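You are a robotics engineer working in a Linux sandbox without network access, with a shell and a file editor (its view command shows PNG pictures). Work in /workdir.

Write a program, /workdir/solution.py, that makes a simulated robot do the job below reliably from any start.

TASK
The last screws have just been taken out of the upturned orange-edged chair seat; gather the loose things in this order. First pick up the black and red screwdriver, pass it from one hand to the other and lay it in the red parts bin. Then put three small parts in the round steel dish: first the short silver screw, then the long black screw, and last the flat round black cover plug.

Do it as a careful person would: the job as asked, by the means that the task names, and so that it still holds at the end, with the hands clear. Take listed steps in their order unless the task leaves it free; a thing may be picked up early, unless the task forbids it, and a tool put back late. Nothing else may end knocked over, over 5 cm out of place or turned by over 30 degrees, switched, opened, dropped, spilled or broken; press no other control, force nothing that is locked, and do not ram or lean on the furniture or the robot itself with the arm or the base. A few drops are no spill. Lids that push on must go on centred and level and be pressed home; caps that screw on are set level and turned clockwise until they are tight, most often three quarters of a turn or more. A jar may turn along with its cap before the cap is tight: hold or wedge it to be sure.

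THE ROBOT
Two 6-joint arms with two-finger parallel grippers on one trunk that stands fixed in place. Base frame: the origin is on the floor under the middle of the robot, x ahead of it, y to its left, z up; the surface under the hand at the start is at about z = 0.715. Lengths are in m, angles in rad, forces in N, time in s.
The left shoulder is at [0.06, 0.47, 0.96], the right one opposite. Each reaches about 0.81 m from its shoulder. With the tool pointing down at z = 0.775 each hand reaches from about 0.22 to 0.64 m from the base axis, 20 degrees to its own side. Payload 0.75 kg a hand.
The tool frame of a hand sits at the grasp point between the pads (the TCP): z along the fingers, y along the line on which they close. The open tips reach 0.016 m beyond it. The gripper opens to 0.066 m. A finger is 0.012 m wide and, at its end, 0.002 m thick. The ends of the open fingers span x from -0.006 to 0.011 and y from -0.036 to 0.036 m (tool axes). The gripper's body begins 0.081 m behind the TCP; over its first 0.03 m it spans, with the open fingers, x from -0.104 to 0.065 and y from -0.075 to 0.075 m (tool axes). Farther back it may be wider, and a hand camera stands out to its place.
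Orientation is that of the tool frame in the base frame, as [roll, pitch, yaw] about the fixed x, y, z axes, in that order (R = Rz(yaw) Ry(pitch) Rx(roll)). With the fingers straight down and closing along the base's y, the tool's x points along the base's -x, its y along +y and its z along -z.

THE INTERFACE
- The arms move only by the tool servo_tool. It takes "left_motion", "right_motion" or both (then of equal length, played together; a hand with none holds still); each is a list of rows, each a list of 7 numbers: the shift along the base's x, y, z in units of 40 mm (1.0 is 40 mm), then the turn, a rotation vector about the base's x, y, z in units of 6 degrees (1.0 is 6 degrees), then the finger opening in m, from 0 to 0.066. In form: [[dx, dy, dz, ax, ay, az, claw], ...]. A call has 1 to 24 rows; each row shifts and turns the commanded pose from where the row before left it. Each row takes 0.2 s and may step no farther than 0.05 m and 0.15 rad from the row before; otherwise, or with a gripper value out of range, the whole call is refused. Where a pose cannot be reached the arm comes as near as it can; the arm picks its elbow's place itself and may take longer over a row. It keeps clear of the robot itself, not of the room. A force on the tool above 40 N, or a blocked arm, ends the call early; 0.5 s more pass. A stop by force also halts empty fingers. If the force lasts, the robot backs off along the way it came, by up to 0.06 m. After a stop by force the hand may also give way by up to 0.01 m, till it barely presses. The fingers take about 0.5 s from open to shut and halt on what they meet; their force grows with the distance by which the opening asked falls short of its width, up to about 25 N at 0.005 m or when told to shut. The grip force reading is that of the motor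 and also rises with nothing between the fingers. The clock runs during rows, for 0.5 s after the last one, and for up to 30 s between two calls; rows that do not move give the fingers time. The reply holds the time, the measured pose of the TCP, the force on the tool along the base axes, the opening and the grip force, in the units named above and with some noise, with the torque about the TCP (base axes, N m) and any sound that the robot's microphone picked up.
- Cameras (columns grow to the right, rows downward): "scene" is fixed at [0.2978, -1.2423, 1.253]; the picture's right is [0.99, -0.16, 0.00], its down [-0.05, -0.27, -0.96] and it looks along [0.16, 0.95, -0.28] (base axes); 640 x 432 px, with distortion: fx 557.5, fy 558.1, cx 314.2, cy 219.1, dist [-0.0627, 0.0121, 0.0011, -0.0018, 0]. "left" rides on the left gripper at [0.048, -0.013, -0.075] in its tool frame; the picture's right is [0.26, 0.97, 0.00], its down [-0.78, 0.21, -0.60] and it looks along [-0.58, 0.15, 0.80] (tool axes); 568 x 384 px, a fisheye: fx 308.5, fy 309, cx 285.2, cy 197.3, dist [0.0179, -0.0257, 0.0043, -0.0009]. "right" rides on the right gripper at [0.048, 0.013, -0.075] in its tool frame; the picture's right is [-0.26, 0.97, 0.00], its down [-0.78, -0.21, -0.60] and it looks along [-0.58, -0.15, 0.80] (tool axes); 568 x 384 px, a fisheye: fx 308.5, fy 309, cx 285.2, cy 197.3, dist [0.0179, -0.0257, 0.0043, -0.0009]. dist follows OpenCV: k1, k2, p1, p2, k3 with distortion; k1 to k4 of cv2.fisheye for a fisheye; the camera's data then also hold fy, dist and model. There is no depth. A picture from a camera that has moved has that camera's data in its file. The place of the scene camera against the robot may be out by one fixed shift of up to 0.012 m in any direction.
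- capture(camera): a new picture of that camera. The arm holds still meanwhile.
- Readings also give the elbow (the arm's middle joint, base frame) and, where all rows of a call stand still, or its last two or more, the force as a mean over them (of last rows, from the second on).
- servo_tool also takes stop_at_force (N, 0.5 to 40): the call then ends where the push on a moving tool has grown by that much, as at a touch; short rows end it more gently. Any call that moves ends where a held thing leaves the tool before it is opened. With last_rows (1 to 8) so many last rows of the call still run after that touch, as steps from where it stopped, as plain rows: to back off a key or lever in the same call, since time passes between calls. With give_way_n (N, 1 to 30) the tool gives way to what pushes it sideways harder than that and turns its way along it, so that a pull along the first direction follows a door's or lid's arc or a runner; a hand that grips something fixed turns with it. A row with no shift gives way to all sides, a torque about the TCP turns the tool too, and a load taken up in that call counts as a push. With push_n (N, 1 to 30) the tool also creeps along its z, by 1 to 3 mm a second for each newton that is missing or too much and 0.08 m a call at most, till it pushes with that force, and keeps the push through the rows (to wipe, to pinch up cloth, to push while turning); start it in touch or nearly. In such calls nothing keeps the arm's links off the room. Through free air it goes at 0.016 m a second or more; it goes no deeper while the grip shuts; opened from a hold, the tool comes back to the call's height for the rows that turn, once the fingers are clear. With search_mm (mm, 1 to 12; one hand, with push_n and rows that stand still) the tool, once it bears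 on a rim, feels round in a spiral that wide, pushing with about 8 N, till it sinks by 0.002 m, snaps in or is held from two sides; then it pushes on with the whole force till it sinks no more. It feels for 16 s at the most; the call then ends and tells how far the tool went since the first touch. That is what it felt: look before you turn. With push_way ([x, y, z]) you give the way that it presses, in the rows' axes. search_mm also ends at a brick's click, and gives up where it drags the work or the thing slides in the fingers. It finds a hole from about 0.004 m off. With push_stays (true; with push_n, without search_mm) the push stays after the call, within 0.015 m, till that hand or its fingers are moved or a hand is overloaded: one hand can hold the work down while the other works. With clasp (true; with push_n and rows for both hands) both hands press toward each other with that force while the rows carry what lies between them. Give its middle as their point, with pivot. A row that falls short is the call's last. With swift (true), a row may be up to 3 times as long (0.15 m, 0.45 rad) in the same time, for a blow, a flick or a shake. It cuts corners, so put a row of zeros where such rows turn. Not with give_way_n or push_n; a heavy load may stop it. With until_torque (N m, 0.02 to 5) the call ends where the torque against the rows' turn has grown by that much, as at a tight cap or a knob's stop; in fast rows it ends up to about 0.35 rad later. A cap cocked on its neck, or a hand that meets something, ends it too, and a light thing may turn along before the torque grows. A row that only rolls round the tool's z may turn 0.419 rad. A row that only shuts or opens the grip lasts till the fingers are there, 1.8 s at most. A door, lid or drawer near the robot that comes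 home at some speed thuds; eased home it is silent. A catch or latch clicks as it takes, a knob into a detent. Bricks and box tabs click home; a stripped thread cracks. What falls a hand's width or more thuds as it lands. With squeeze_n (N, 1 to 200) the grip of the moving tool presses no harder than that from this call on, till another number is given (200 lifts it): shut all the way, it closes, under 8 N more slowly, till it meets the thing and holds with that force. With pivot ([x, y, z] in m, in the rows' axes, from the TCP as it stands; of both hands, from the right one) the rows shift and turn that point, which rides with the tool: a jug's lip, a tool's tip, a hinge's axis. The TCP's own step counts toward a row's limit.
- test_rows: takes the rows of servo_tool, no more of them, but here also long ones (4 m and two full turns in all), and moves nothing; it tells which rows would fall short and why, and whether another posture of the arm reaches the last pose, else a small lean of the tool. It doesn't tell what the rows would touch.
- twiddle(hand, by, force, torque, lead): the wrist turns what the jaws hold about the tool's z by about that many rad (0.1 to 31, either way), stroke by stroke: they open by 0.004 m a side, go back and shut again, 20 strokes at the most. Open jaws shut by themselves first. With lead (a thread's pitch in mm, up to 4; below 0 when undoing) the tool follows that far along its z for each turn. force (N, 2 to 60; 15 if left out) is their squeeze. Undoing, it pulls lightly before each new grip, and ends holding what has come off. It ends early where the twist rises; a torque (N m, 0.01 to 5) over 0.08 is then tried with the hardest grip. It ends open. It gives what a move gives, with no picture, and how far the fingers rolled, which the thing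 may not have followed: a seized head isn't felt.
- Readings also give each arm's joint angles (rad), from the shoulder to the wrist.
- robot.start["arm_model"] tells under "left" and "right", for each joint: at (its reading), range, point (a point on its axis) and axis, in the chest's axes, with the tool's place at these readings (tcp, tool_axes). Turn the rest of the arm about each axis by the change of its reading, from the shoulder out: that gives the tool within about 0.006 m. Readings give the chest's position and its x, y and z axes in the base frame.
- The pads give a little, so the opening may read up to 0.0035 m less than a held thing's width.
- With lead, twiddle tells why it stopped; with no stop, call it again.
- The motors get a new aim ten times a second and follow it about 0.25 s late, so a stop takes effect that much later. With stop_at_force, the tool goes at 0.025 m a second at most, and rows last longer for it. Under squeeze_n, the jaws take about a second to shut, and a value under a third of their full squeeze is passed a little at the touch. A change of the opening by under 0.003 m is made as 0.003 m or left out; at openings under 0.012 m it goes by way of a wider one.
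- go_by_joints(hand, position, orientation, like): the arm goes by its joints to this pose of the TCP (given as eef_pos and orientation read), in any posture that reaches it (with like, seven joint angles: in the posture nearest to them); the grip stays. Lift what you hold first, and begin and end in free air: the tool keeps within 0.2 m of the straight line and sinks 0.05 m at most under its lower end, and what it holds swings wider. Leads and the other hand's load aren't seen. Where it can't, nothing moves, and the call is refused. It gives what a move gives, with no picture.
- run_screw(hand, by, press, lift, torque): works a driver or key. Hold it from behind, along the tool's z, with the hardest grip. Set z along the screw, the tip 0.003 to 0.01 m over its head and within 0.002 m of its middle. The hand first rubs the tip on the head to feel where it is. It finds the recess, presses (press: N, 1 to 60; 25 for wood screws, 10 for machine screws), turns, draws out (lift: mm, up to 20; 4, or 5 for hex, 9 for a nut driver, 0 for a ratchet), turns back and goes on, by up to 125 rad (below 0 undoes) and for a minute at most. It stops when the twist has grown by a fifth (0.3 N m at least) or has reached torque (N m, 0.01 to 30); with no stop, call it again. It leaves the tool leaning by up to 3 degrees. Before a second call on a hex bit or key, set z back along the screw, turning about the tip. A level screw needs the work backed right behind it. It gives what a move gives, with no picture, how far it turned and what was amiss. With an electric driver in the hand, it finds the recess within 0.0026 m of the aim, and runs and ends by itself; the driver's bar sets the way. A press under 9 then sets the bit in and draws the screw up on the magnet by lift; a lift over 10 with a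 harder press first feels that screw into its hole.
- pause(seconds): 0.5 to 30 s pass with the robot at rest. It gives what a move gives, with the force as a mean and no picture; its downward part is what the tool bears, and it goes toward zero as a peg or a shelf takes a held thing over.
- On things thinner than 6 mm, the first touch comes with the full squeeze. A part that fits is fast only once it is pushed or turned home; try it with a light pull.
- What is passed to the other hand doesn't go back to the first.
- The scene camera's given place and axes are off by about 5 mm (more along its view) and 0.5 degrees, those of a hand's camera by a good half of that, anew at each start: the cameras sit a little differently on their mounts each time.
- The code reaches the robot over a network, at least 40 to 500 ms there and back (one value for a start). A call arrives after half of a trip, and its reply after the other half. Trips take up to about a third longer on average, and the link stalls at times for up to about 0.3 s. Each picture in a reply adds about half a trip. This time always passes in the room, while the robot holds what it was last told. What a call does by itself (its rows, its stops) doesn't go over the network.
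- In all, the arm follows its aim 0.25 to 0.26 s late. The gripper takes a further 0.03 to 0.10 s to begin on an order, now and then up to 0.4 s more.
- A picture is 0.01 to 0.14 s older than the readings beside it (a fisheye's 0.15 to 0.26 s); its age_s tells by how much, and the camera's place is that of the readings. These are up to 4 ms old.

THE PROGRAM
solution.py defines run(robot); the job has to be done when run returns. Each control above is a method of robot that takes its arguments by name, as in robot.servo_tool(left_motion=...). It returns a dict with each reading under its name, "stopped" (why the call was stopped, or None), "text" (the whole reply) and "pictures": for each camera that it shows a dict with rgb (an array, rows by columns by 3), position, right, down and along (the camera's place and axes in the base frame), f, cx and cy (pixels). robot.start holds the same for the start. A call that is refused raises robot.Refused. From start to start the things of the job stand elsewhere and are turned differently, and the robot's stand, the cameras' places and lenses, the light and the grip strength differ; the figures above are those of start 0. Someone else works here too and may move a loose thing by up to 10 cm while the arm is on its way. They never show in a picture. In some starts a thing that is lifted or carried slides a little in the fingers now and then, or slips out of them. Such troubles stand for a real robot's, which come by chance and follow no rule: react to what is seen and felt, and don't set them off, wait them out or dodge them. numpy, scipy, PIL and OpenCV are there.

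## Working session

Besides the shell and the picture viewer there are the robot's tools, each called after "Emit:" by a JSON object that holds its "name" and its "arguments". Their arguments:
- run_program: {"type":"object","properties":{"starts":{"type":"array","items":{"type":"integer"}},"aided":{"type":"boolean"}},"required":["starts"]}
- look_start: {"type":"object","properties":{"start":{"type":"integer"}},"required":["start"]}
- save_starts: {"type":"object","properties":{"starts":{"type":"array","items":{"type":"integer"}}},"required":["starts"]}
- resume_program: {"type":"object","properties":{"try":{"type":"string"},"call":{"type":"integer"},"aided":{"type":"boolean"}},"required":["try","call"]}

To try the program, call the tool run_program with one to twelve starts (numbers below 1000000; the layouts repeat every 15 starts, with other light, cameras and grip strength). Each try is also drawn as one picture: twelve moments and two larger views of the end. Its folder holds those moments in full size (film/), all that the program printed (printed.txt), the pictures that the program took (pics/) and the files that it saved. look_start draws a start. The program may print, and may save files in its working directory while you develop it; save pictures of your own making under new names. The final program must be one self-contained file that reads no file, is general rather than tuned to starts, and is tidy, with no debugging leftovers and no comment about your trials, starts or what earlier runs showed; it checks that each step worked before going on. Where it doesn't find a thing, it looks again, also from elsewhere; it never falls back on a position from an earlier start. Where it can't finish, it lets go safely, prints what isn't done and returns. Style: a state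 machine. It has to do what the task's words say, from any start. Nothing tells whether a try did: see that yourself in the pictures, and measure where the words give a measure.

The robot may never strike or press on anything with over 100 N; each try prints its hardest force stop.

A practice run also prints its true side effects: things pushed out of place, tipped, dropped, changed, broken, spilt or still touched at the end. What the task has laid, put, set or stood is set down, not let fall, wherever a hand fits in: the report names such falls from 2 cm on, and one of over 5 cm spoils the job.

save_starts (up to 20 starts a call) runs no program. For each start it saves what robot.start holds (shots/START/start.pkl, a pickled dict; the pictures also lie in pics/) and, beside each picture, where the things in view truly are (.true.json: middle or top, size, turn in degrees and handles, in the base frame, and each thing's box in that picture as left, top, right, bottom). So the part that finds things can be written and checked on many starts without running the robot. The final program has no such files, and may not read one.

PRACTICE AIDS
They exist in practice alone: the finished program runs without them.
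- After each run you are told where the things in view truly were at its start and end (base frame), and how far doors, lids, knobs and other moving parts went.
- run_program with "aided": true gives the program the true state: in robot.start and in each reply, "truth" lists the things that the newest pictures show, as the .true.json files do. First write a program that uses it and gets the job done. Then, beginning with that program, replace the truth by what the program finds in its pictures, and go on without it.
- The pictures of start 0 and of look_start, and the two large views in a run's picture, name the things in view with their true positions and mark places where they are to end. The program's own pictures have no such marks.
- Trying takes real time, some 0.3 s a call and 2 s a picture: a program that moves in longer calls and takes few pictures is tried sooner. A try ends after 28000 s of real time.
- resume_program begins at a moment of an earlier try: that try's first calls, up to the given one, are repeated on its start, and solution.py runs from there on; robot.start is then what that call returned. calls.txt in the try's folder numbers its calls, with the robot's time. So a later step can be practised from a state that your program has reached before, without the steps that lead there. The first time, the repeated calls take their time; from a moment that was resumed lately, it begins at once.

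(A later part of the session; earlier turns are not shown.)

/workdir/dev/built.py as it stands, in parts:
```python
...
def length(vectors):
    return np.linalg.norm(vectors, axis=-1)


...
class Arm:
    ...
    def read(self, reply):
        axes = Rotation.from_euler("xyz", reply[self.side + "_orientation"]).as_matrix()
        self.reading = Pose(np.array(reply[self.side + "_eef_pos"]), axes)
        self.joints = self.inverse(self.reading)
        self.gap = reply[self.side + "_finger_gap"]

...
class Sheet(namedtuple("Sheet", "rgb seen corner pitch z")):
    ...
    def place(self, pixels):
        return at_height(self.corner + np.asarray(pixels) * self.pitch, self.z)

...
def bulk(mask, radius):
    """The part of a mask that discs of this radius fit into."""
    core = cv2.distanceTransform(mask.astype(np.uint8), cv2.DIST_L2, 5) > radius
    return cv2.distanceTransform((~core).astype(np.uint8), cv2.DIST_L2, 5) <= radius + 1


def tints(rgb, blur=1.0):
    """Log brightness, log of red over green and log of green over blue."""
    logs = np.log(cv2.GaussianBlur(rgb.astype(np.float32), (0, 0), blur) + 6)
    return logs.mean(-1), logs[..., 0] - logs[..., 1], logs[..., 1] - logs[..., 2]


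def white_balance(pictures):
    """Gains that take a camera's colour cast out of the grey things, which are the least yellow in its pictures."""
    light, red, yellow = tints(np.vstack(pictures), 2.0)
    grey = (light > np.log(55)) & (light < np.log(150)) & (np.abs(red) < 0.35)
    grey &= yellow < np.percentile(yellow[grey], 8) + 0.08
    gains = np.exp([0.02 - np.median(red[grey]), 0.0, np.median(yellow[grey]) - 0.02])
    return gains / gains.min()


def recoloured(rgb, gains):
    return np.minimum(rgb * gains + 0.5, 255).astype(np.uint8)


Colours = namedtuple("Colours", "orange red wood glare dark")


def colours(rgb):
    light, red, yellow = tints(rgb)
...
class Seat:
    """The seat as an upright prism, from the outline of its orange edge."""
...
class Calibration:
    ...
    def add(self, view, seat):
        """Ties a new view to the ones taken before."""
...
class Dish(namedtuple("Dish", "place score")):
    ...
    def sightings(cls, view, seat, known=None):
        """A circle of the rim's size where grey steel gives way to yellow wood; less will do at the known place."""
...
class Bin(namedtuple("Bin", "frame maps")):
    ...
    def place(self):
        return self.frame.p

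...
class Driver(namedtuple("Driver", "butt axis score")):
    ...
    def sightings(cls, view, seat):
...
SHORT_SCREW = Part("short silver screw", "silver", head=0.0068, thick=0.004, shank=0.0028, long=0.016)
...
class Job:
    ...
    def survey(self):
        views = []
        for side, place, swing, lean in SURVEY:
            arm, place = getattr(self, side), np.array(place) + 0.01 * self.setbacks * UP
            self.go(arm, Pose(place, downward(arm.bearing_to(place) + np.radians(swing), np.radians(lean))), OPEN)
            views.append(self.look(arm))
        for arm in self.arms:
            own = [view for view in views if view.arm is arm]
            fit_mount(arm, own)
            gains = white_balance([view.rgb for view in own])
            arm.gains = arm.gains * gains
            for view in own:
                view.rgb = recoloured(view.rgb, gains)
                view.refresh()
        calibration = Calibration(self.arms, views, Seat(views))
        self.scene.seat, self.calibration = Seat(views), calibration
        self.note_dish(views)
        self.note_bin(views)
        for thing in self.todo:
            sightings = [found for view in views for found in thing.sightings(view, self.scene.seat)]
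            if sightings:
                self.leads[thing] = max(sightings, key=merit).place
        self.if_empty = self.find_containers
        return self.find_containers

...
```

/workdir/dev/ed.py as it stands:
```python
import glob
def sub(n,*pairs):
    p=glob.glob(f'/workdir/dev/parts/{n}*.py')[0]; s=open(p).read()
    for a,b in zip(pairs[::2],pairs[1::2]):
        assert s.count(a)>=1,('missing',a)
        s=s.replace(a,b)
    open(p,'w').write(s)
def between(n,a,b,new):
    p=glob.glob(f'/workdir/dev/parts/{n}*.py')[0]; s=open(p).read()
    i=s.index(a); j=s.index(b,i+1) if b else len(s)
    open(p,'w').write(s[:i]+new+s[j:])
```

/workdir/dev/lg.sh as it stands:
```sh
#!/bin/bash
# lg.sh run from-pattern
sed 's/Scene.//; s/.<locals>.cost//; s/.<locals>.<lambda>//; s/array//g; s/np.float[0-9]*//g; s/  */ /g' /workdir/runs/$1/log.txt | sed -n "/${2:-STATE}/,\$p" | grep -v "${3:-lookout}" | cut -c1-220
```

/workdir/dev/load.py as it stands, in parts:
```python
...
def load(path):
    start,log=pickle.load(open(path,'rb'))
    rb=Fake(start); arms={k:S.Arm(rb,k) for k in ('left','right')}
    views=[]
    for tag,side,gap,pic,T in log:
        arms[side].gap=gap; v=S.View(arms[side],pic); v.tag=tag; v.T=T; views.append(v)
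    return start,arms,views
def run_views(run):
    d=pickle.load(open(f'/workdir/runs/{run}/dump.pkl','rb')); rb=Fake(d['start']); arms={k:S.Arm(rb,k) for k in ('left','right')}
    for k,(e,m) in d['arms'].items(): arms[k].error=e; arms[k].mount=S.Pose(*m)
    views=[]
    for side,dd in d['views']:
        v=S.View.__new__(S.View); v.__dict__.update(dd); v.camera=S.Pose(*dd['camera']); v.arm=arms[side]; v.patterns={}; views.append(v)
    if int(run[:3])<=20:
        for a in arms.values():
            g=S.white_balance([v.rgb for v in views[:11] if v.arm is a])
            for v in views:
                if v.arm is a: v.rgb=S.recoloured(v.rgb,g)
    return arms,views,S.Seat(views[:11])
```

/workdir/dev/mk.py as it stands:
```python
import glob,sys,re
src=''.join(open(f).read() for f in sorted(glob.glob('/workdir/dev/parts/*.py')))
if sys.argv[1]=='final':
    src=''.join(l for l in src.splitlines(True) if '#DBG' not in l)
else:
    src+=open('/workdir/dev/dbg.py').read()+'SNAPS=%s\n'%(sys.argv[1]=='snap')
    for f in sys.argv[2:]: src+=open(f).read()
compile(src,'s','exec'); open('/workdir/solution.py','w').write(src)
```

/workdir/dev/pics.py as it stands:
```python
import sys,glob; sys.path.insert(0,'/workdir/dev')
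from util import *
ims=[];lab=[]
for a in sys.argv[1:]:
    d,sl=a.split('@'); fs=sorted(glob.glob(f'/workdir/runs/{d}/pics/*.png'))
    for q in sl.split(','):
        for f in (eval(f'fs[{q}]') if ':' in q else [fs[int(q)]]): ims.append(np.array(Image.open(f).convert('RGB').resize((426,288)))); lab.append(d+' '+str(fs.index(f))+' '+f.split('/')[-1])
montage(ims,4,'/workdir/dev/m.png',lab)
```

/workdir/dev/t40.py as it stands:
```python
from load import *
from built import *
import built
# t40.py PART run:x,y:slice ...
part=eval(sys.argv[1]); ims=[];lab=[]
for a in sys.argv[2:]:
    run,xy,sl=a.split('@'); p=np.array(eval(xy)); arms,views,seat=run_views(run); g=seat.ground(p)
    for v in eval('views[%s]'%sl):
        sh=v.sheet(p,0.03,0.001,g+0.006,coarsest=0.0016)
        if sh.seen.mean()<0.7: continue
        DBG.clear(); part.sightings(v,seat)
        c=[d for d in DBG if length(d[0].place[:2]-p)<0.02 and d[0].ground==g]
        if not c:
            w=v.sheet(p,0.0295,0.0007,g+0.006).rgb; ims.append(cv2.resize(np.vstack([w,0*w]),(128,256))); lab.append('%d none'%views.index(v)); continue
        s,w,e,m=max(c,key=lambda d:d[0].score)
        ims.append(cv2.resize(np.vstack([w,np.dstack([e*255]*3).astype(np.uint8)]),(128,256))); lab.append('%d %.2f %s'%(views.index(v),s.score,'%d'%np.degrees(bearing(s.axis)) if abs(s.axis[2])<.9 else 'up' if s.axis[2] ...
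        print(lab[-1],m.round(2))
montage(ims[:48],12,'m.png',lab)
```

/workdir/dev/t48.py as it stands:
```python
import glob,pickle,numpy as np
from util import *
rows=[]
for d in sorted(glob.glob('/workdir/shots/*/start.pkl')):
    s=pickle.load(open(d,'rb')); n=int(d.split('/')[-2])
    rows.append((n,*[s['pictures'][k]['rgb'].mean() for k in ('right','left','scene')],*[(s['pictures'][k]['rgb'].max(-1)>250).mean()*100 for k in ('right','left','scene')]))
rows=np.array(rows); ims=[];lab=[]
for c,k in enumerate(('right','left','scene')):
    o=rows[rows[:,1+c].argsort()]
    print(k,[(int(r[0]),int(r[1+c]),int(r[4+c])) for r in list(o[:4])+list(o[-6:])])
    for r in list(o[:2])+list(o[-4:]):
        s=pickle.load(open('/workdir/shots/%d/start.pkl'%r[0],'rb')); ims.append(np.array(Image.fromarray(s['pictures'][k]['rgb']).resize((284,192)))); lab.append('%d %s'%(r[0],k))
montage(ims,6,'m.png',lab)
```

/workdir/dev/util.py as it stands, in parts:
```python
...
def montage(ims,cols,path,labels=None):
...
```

View /workdir/dev/m.png

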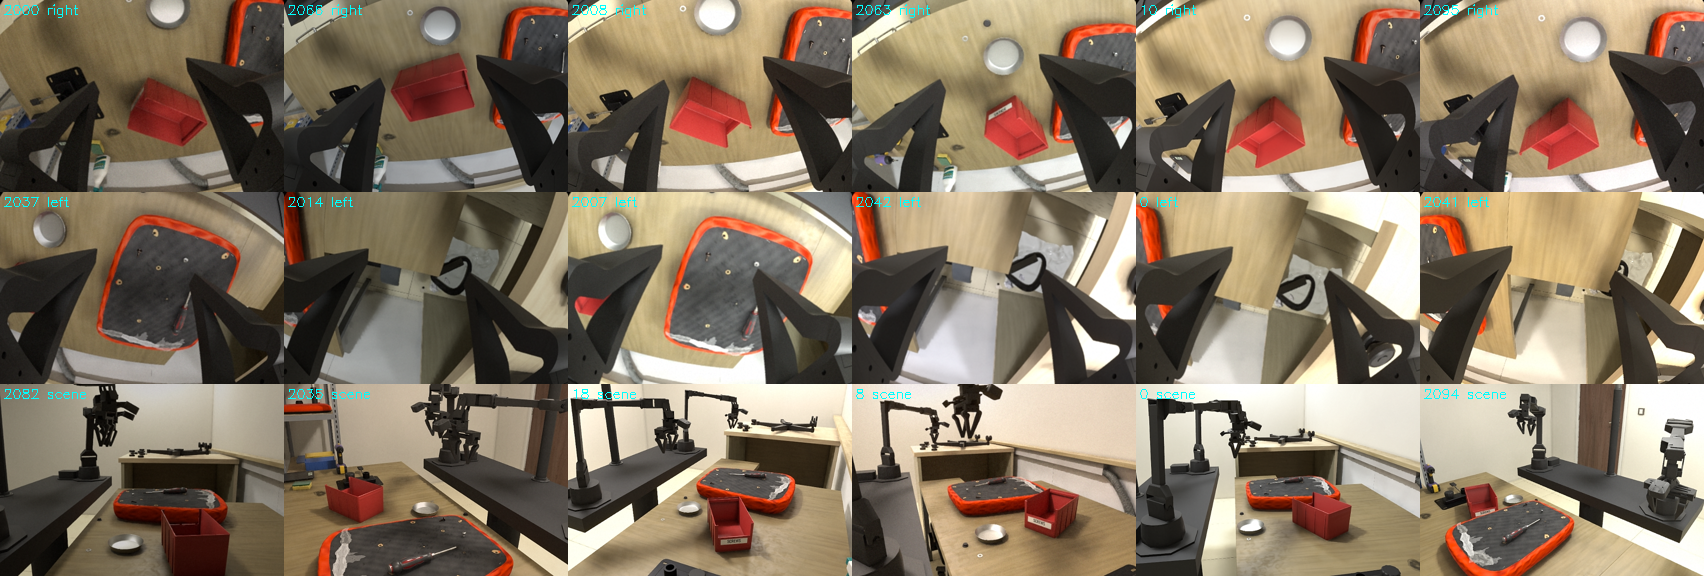

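Emit:
{"name": "save_starts", "arguments": {"starts": [73,66]}}

```text
shots/73: start.pkl, pics/000_scene.true.json, pics/000_right.true.json, pics/000_left.true.json
shots/66: start.pkl, pics/000_scene.true.json, pics/000_right.true.json, pics/000_left.true.json
```

```bash
cd /workdir/dev && python t48.py | head -1; cat /workdir/runs/032_start73/printed.txt | head -20; python pics.py 032_start73@50:82:2
```

```text
right [(2000, 75, 0), (2066, 80, 0), (2037, 80, 0), (18, 81, 0), (2008, 118, 5), (2063, 121, 2), (10, 121, 1), (2095, 121, 4), (66, 133, 9), (73, 168, 45)]
survey: the seat is not in sight
survey: the seat is not in sight
survey: the seat is not in sight
find_part: the short silver screw is not in sight
find_part: the short silver screw is not in sight
find_part: the short silver screw is not in sight
find_part: the short silver screw is not in sight
Not put away: short silver screw, long black screw, cover plug
```

View /workdir/dev/m.png

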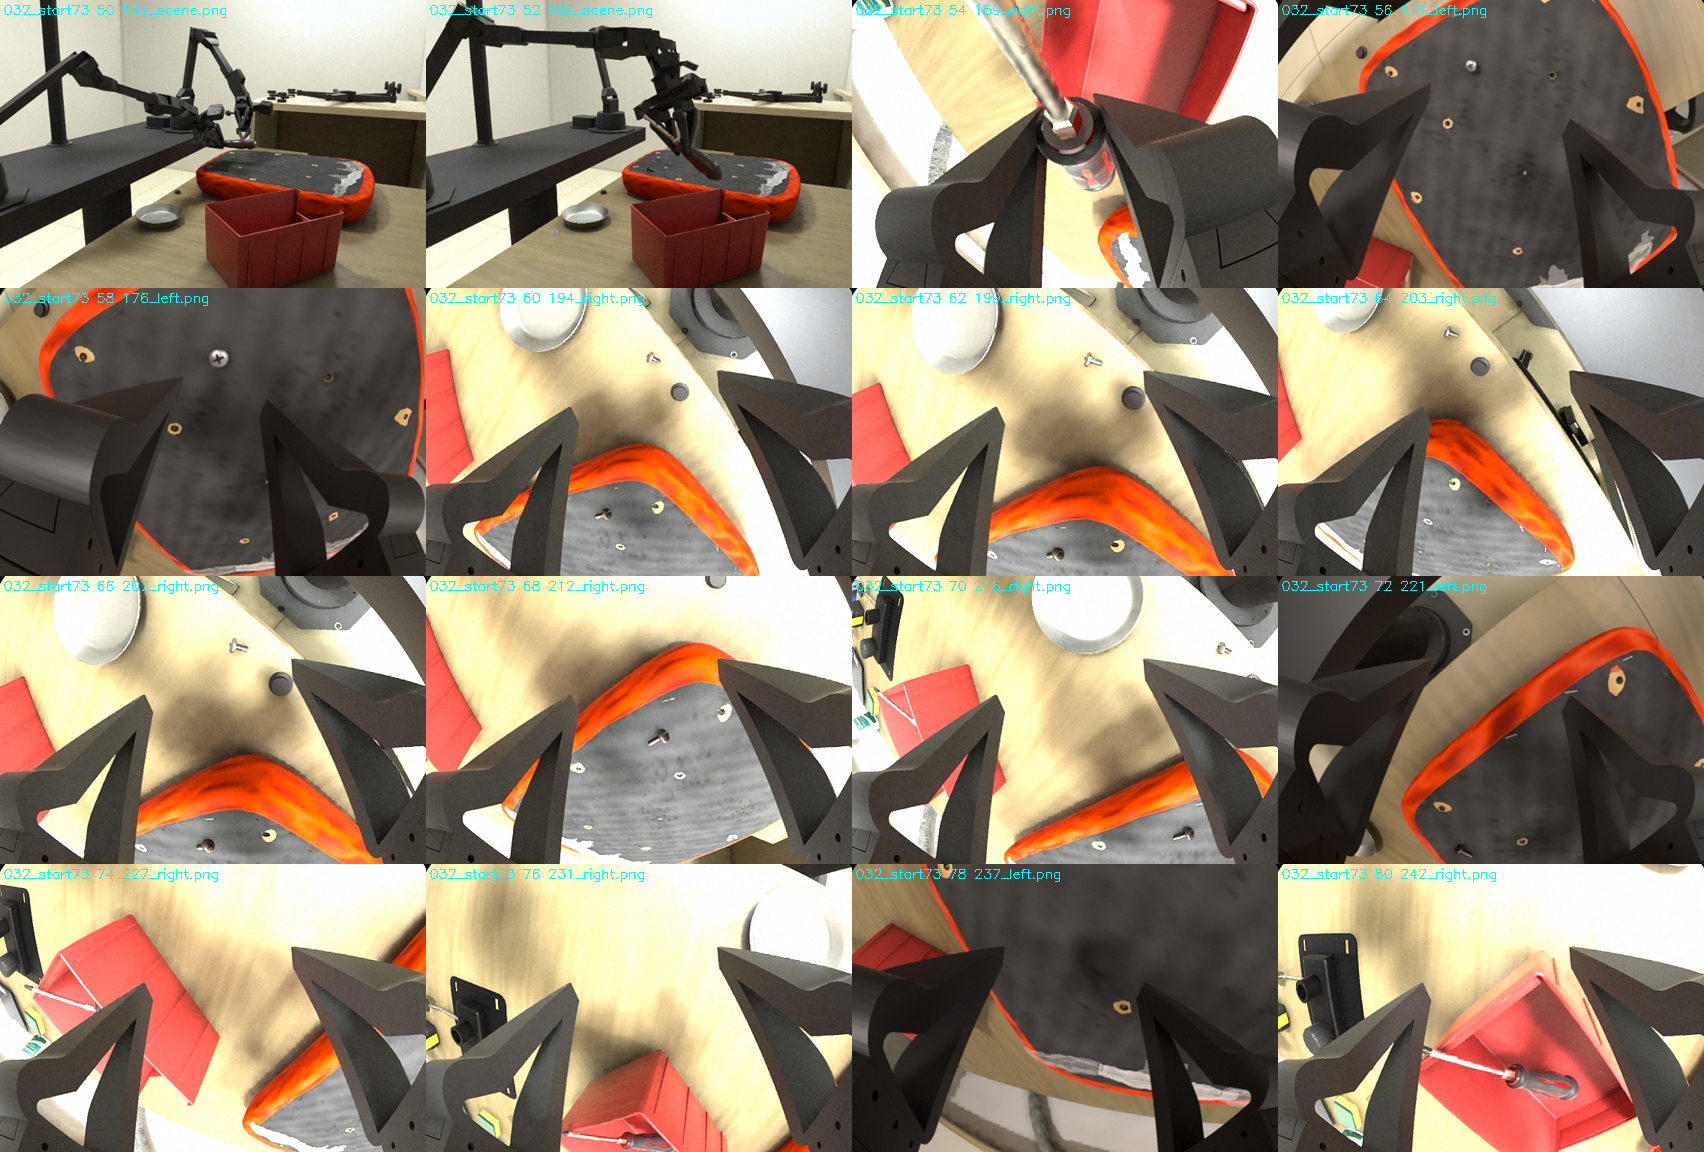

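```bash
cd /workdir/dev && cp -r parts parts_bak32 && cat >> load.py <<'E'
_run_views=run_views
def run_views(run):
    arms,views,_=_run_views_noseat(run)
    from PIL import Image
    fs=[f for f in sorted(glob.glob(f'/workdir/runs/{run}/pics/*.png')) if 'scene' not in f][2:]
    fs=fs[len(fs)-len(views):]
    if [f.split('_')[-1][:-4] for f in fs]==[v.arm.side for v in views]:
        for v,f in zip(views,fs): v.raw=np.array(Image.open(f).convert('RGB'))
        for a in arms.values():
            a.gains=S.white_balance([v.raw for v in views[:11] if v.arm is a])
        for v in views: v.rgb=S.recoloured(v.raw,v.arm.gains)
    else: print(run,'no raw')
    return arms,views,S.Seat(views[:11])
E
python - <<'E'
s=open('/workdir/dev/load.py').read()
s=s.replace("def run_views(run):\n    d=","def _run_views_noseat(run):\n    d=").replace("    return arms,views,S.Seat(views[:11])\n_run_views=run_views\n","    return arms,views,None\n")
open('/workdir/dev/load.py','w').write(s)
E
cat > t49.py <<'E'
from load import *
from built import *
from PIL import Image
seen=set(); rows=[]
for d in sorted(glob.glob('/workdir/runs/0*_start*'))[::-1]:
    n=d.split('start')[-1]
    R=sorted(glob.glob(d+'/pics/*right.png')); L=sorted(glob.glob(d+'/pics/*left.png'))
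    if n in seen or len(R)<7 or len(L)<6 or not n.isdigit(): continue
    seen.add(n); g=lambda f:np.array(Image.open(f).convert('RGB'))
    r=[]
    for fs in (R[1:7],L[1:6]):
        l=np.exp(tints(np.vstack([g(f) for f in fs]),2.0)[0]); r+=list(np.percentile(l,[15,50,75]).astype(int))
    rows.append(r+[int(n)])
rows=np.array(rows)
for c in range(6): o=rows[rows[:,c].argsort()]; print(c,np.median(o[:,c]),[(r[c],r[-1]) for r in np.r_[o[:3],o[-5:]].tolist()])
E
python t49.py
```

```text
0 35.0 [(29, 76), (29, 63), (29, 6), (42, 2), (42, 27), (44, 74), (44, 66), (78, 73)]
1 87.0 [(72, 63), (73, 62), (74, 77), (101, 56), (101, 55), (108, 10), (113, 66), (173, 73)]
2 129.0 [(109, 77), (112, 63), (112, 62), (154, 56), (154, 74), (161, 66), (164, 10), (238, 73)]
3 39.0 [(32, 72), (35, 73), (35, 75), (46, 21), (47, 56), (47, 53), (49, 12), (54, 60)]
4 79.0 [(68, 72), (69, 73), (71, 63), (92, 55), (92, 56), (95, 21), (97, 12), (104, 60)]
5 128.0 [(104, 72), (110, 73), (113, 11), (149, 12), (150, 51), (151, 36), (161, 21), (168, 60)]
```

```bash
cd /workdir/dev && cat > t50.py <<'E'
from load import *
from built import *
from PIL import Image
for run,idx in (('032_start73',(1,2,6)),('031_start66',(1,2,6)),('031_start58',(1,2,6))):
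    R=sorted(glob.glob(f'/workdir/runs/{run}/pics/*right.png'))
    px=np.vstack([cv2.GaussianBlur(np.array(Image.open(R[k]).convert('RGB')),(0,0),1)[20:110,80:230].reshape(-1,3) for k in idx]).astype(float)
    print(run)
    for b in range(60,256,20):
        m=np.abs(px[:,2]-b)<5
        if m.sum()>50: print(np.median(px[m],axis=0),end=' ')
    print()
E
python t50.py
```

```text
032_start73
[189. 170. 123.] [218. 194. 141.] [245. 219. 160.] [254. 247. 180.] [254. 254. 200.] [254. 254. 220.] [254. 254. 239.] 
031_start66
[115.  96.  64.] [140. 117.  80.] [173. 147. 100.] [196. 168. 119.] [224. 193. 137.] 
031_start58
[99. 85. 61.] [126. 109.  79.] [155. 135. 100.] 
```

```bash
cd /workdir/dev && export OMP_NUM_THREADS=1 && python - <<'E'
from ed import *
sub('20','''    """Gains that take a camera's colour cast out of the grey things, which are the least yellow in its pictures."""
    light, red, yellow = tints(np.vstack(pictures), 2.0)
''','''    """Gains that take the colour cast out of the grey things, which are the least yellow, and dim a glaring camera."""
    light, red, yellow = tints(np.vstack(pictures), 2.0)
''','return gains / gains.min()','return gains / gains.min() * np.clip(112 / np.exp(np.median(light)), 0.65, 1.0)')
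E
grep -a "true\|screw\|plug" /workdir/runs/032_start73/log.txt | head -5; ./lg.sh 032_start73 "STATE bring_nearer" "cheapest" | head -20;  python t40.py SHORT_SCREW 032_start73@0.27,-0.02@20:70
```

```text
[220 541] TROUBLE the short silver screw is not in sight
[288 704] TROUBLE the short silver screw is not in sight
[347 852] TROUBLE the short silver screw is not in sight
[416 1030] TROUBLE the short silver screw is not in sight
[150 383] STATE bring_nearer
[152 387] dish []
[152 387] room 0.030008744
[155 393] release err [-0.1496 0.7581 1.2313]
[157 397] STATE find_part
[161 409] sight [(([ 0.2751, -0.0257, 0.7215]), ([-0.32, 0.89, -0.32]), (0.81))]
[163 412] sight []
[165 416] sight []
[167 420] sight [(([ 0.4343, -0.1376, 0.7215]), ([ 0.93, 0.16, -0.32]), (0.79))]
[169 423] sight [(([ 0.275 , -0.0201, 0.717 ]), ([0., 0., 1.]), (0.91)), (([0.2492, 0.0184, 0.7215]), ([-0.16, -0.93, -0.32]), (0.84))]
[171 426] sight []
[173 430] sight []
[175 434] sight [(([ 0.435 , -0.134 , 0.7215]), ([ 0.93, 0.16, -0.32]), (0.77)), (([ 0.4486, -0.105 , 0.7215]), ([-0.95, 0. , -0.32]), (0.67))]
[177 437] sight []
[179 440] sight [(([ 0.4023, -0.2306, 0.7215]), ([ 0.16, -0.93, -0.32]), (0.68)), (([ 0.4026, -0.23 , 0.7215]), ([ 0.16, -0.93, -0.32]), (0.71)), (([ 0.3829, -0.059 , 0.729 ]), ([-0., -0., -1.]), (0.71))]
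[181 444] sight [(([ 0.4843, -0.2472, 0.7215]), ([-0.89, -0.32, -0.32]), (0.7))]
[183 448] sight []
[186 457] sight [(([0.2298, 0.2329, 0.7215]), ([ 0.73, -0.61, -0.32]), (0.73))]
[188 461] sight []
[191 470] sight []
26 0.93 119 [-0.22 -0.03 -0.12]
53 0.85 110 [-0.18 -0.03 -0.09]
```

View /workdir/dev/m.png

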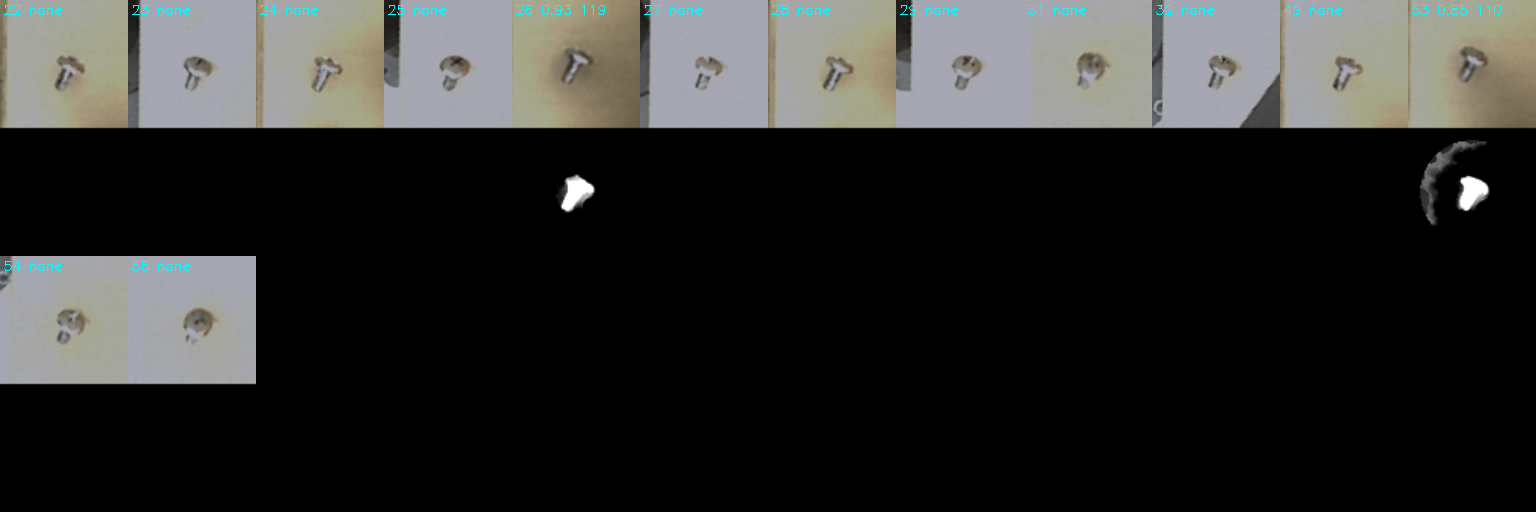

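```bash
cd /workdir/dev && export OMP_NUM_THREADS=1 && python - <<'E'
from ed import *
sub('20','''def recoloured(rgb, gains):
    return np.minimum(rgb * gains + 0.5, 255).astype(np.uint8)
''','''def recoloured(rgb, gains):
    """The picture under these gains; for a glaring camera, broad burnt-out patches get the tint of wood back."""
    balanced = rgb * gains
    if gains.min() < 0.9:
        burnt = bulk((rgb[..., 0] > 247) & (rgb[..., 1] > 225), 4)
        balanced[burnt] = balanced[burnt][:, 1:2] * [1.1, 1.0, 0.77]
    return np.minimum(balanced + 0.5, 255).astype(np.uint8)
''','np.clip(112 / np.exp(np.median(light)), 0.65, 1.0)','min(108 / np.exp(np.median(light)), 1.0)')
E
python t40.py SHORT_SCREW 032_start73@0.27,-0.02@20:70; cp m.png m2.png
cat > t51.py <<'E'
from load import *
from built import *
arms,views,seat=run_views('032_start73')
print([a.gains for a in arms.values()])
R=[v for v in views if v.arm.side=='right']
for v in R[:40]:
    d=Dish.sightings(v,seat)
    if d: print(views.index(v),d[0].place[:2].round(3),round(d[0].score,2),end=' | ')
montage([cv2.resize(v.rgb,(426,288)) for v in R[:12]],4,'m.png',[str(views.index(v)) for v in R[:12]])
E
python t51.py; python t42.py m3.png 032_start73
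```

```text
22 0.92 110 [-0.29 -0.04 -0.14]
23 0.90 119 [-0.29 -0.05 -0.17]
24 0.93 110 [-0.22 -0.04 -0.17]
25 0.91 110 [-0.35 -0.04 -0.15]
26 0.91 dn [-0.3  -0.02 -0.12]
27 0.86 110 [-0.21 -0.06 -0.17]
28 0.92 110 [-0.26 -0.04 -0.16]
29 0.89 119 [-0.26 -0.05 -0.17]
31 0.90 up [-0.3  -0.04 -0.15]
32 0.89 119 [-0.29 -0.05 -0.16]
49 0.91 110 [-0.27 -0.05 -0.16]
53 0.88 dn [-0.31 -0.02 -0.11]
54 0.91 110 [-0.24 -0.05 -0.17]
56 0.91 up [-0.3  -0.04 -0.15]
[array([1.    , 1.0427, 1.0787]), array([0.6105, 0.6169, 0.657 ])]
10 [ 0.326 -0.161] 0.66 | 22 [ 0.325 -0.155] 0.61 | 23 [ 0.328 -0.155] 0.67 | 25 [ 0.329 -0.156] 0.75 | 27 [ 0.328 -0.156] 0.6 | 29 [ 0.328 -0.155] 0.74 | 32 [ 0.328 -0.157] 0.67 | 49 [ 0.323 -0.154] 0.62 | 50 [ 0.328 -0.158] 0.71 | 51 [ 0.328 -0.157] 0.63 | 52 [ 0.33  -0.158] 0.76 | 57 [ 0.327 -0.156] 0.69 | 032_start73 short (0.67,0.31)S 0.71 n1 | (0.39,0.21)S 0.95/0.94 n6 | (0.36,0.11)S 0.82/0.81 n2 | (0.44,0.14)S 0.78/0.73 n4 | (0.27,0.03)T 0.73/0.73 n5 | (0.27,-0.02)T 0.93/0.92 n10 | (0.24,-0.18)T 0.77 n1
032_start73 long  (0.40,0.08)S 0.95/0.95 n12 | (0.27,0.05)T 0.82/0.82 n6 | (0.63,-0.38)T 0.81 n1 | (0.44,0.28)S 0.70 n1 | (0.31,-0.10)T 0.69/0.67 n2 | (0.27,0.03)T 0.69 n1
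032_start73 cover (0.53,-0.55)T 0.73/0.71 n3 | (0.27,0.03)T 0.99/0.99 n14 | (0.23,0.13)T 0.74 n1 | (0.23,0.07)T 0.74/0.70 n2 | (0.24,-0.02)T 0.83 n1 | (0.36,-0.11)T 0.70 n1
```

View /workdir/dev/m2.png

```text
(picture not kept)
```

View /workdir/dev/m.png

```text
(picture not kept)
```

```bash
cd /workdir/dev && export OMP_NUM_THREADS=1 && cat > t51.py <<'E'
from load import *
from built import *
import built
def variant(share,r):
    def recoloured(rgb,gains):
        balanced = rgb * gains
        if gains.min() < 0.9 and share:
            burnt = bulk((rgb[..., 0] > 247) & (rgb[..., 1] > 225), r)
            g,b=rgb[burnt].T[1:]*gains[1]
            balanced[burnt] = np.c_[1.1*g,g,share*0.72*g+(1-share)*b]
        return np.minimum(balanced + 0.5, 255).astype(np.uint8)
    return recoloured
for share,r in ((0,0),(0.65,7),(0.5,7)):
    built.recoloured=variant(share,r)
    arms,views,seat=run_views('032_start73')
    R=[v for v in views if v.arm.side=='right']; known=Dish(np.array([0.328,-0.157,0.717]),1)
    print(share,r)
    for v in R[:40]:
        d=Dish.sightings(v,seat,known)
        if d: print(views.index(v),round(d[0].score-0.12,2),end=' | ')
    print()
    for k in (22,23,24,25,26,27,29,31,32,53,56):
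        s=[f for f in SHORT_SCREW.sightings(views[k],seat) if length(f.place[:2]-[0.275,-0.02])<0.02]
        print(k,[(round(f.score,2),int(f.scores.argmax())) for f in s],end=' ')
    print()
E
python t51.py
```

```text
0 0
9 0.82 | 10 0.49 | 22 0.82 | 23 0.8 | 24 0.81 | 25 0.68 | 26 0.76 | 27 0.8 | 28 0.82 | 29 0.58 | 31 0.55 | 32 0.82 | 49 0.82 | 51 0.58 | 53 0.85 | 54 0.76 | 55 0.91 | 57 0.68 | 
22 [] 23 [] 24 [] 25 [] 26 [(np.float32(0.92), 14)] 27 [] 29 [] 31 [] 32 [] 53 [(np.float32(0.84), 13)] 56 [] 
0.65 7
9 0.68 | 10 0.83 | 22 0.77 | 23 0.77 | 24 0.69 | 25 0.77 | 26 0.72 | 27 0.76 | 28 0.73 | 29 0.74 | 31 0.8 | 32 0.76 | 49 0.75 | 50 0.7 | 51 0.63 | 52 0.76 | 53 0.73 | 54 0.79 | 55 0.76 | 56 0.66 | 57 0.7 | 
22 [(np.float32(0.81), 13)] 23 [(np.float32(0.9), 13)] 24 [(np.float32(0.93), 13)] 25 [(np.float32(0.92), 14)] 26 [(np.float32(0.91), 1)] 27 [(np.float32(0.86), 14)] 29 [(np.float32(0.9), 13)] 31 [(np.float32(0.9), 0)] 32 [(np.float32(0.89), 14)] 53 [(np.float32(0.83), 1)] 56 [(np.float32(0.88), 0)] 
0.5 7
9 0.75 | 10 0.86 | 22 0.79 | 23 0.79 | 24 0.74 | 25 0.78 | 26 0.74 | 27 0.79 | 28 0.77 | 29 0.73 | 31 0.83 | 32 0.8 | 49 0.78 | 50 0.69 | 51 0.63 | 52 0.75 | 53 0.76 | 54 0.85 | 55 0.83 | 56 0.66 | 57 0.7 | 
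22 [(np.float32(0.93), 13)] 23 [] 24 [(np.float32(0.94), 13)] 25 [] 26 [(np.float32(0.91), 1)] 27 [] 29 [] 31 [(np.float32(0.89), 0)] 32 [] 53 [(np.float32(0.93), 1)] 56 [] 
```

```bash
cd /workdir/dev && export OMP_NUM_THREADS=1 && cp parts_bak32/20_view.py parts/20_view.py && python - <<'E'
from ed import *
sub('20','''def recoloured(rgb, gains):
    return np.minimum(rgb * gains + 0.5, 255).astype(np.uint8)
''','''def dimming(pictures):
    """The gain that brings an overexposed camera down to a common brightness."""
    return min(112 / np.exp(np.median(tints(np.vstack(pictures))[0])), 1.0)


def recoloured(rgb, gains):
    """The picture under these gains; if they dim it much, broad burnt-out patches get a tint of wood back."""
    balanced = rgb * gains
    if gains.min() < 0.9:
        burnt = bulk((rgb[..., 0] > 247) & (rgb[..., 1] > 225), 7)
        _, green, blue = gains[1] * rgb[burnt].T
        balanced[burnt] = np.c_[1.1 * green, green, 0.47 * green + 0.35 * blue]
    return np.minimum(balanced + 0.5, 255).astype(np.uint8)
''')
sub('60','''        views = []
        for side, place''','''        views = []
        self.left.gains = self.right.gains = np.ones(3)
        for side, place''','''            gains = white_balance([view.rgb for view in own])
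            arm.gains = arm.gains * gains
            for view in own:
                view.rgb = recoloured(view.rgb, gains)
''','''            pictures = [view.rgb for view in own]
            arm.gains = white_balance(pictures) * dimming(pictures)
            for view in own:
                view.rgb = recoloured(view.rgb, arm.gains)
''')
E
diff -r parts parts_bak32 | head -60; python mk.py log
```

```text
diff -r parts/20_view.py parts_bak32/20_view.py
143,147d142
< def dimming(pictures):
<     """The gain that brings an overexposed camera down to a common brightness."""
<     return min(112 / np.exp(np.median(tints(np.vstack(pictures))[0])), 1.0)
< 
< 
149,155c144
<     """The picture under these gains; if they dim it much, broad burnt-out patches get a tint of wood back."""
<     balanced = rgb * gains
<     if gains.min() < 0.9:
<         burnt = bulk((rgb[..., 0] > 247) & (rgb[..., 1] > 225), 7)
<         _, green, blue = gains[1] * rgb[burnt].T
<         balanced[burnt] = np.c_[1.1 * green, green, 0.47 * green + 0.35 * blue]
<     return np.minimum(balanced + 0.5, 255).astype(np.uint8)
---
>     return np.minimum(rgb * gains + 0.5, 255).astype(np.uint8)
diff -r parts/60_job.py parts_bak32/60_job.py
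166d165
<         self.left.gains = self.right.gains = np.ones(3)
174,175c173,174
<             pictures = [view.rgb for view in own]
<             arm.gains = white_balance(pictures) * dimming(pictures)
---
>             gains = white_balance([view.rgb for view in own])
>             arm.gains = arm.gains * gains
177c176
<                 view.rgb = recoloured(view.rgb, arm.gains)
---
>                 view.rgb = recoloured(view.rgb, gains)
```

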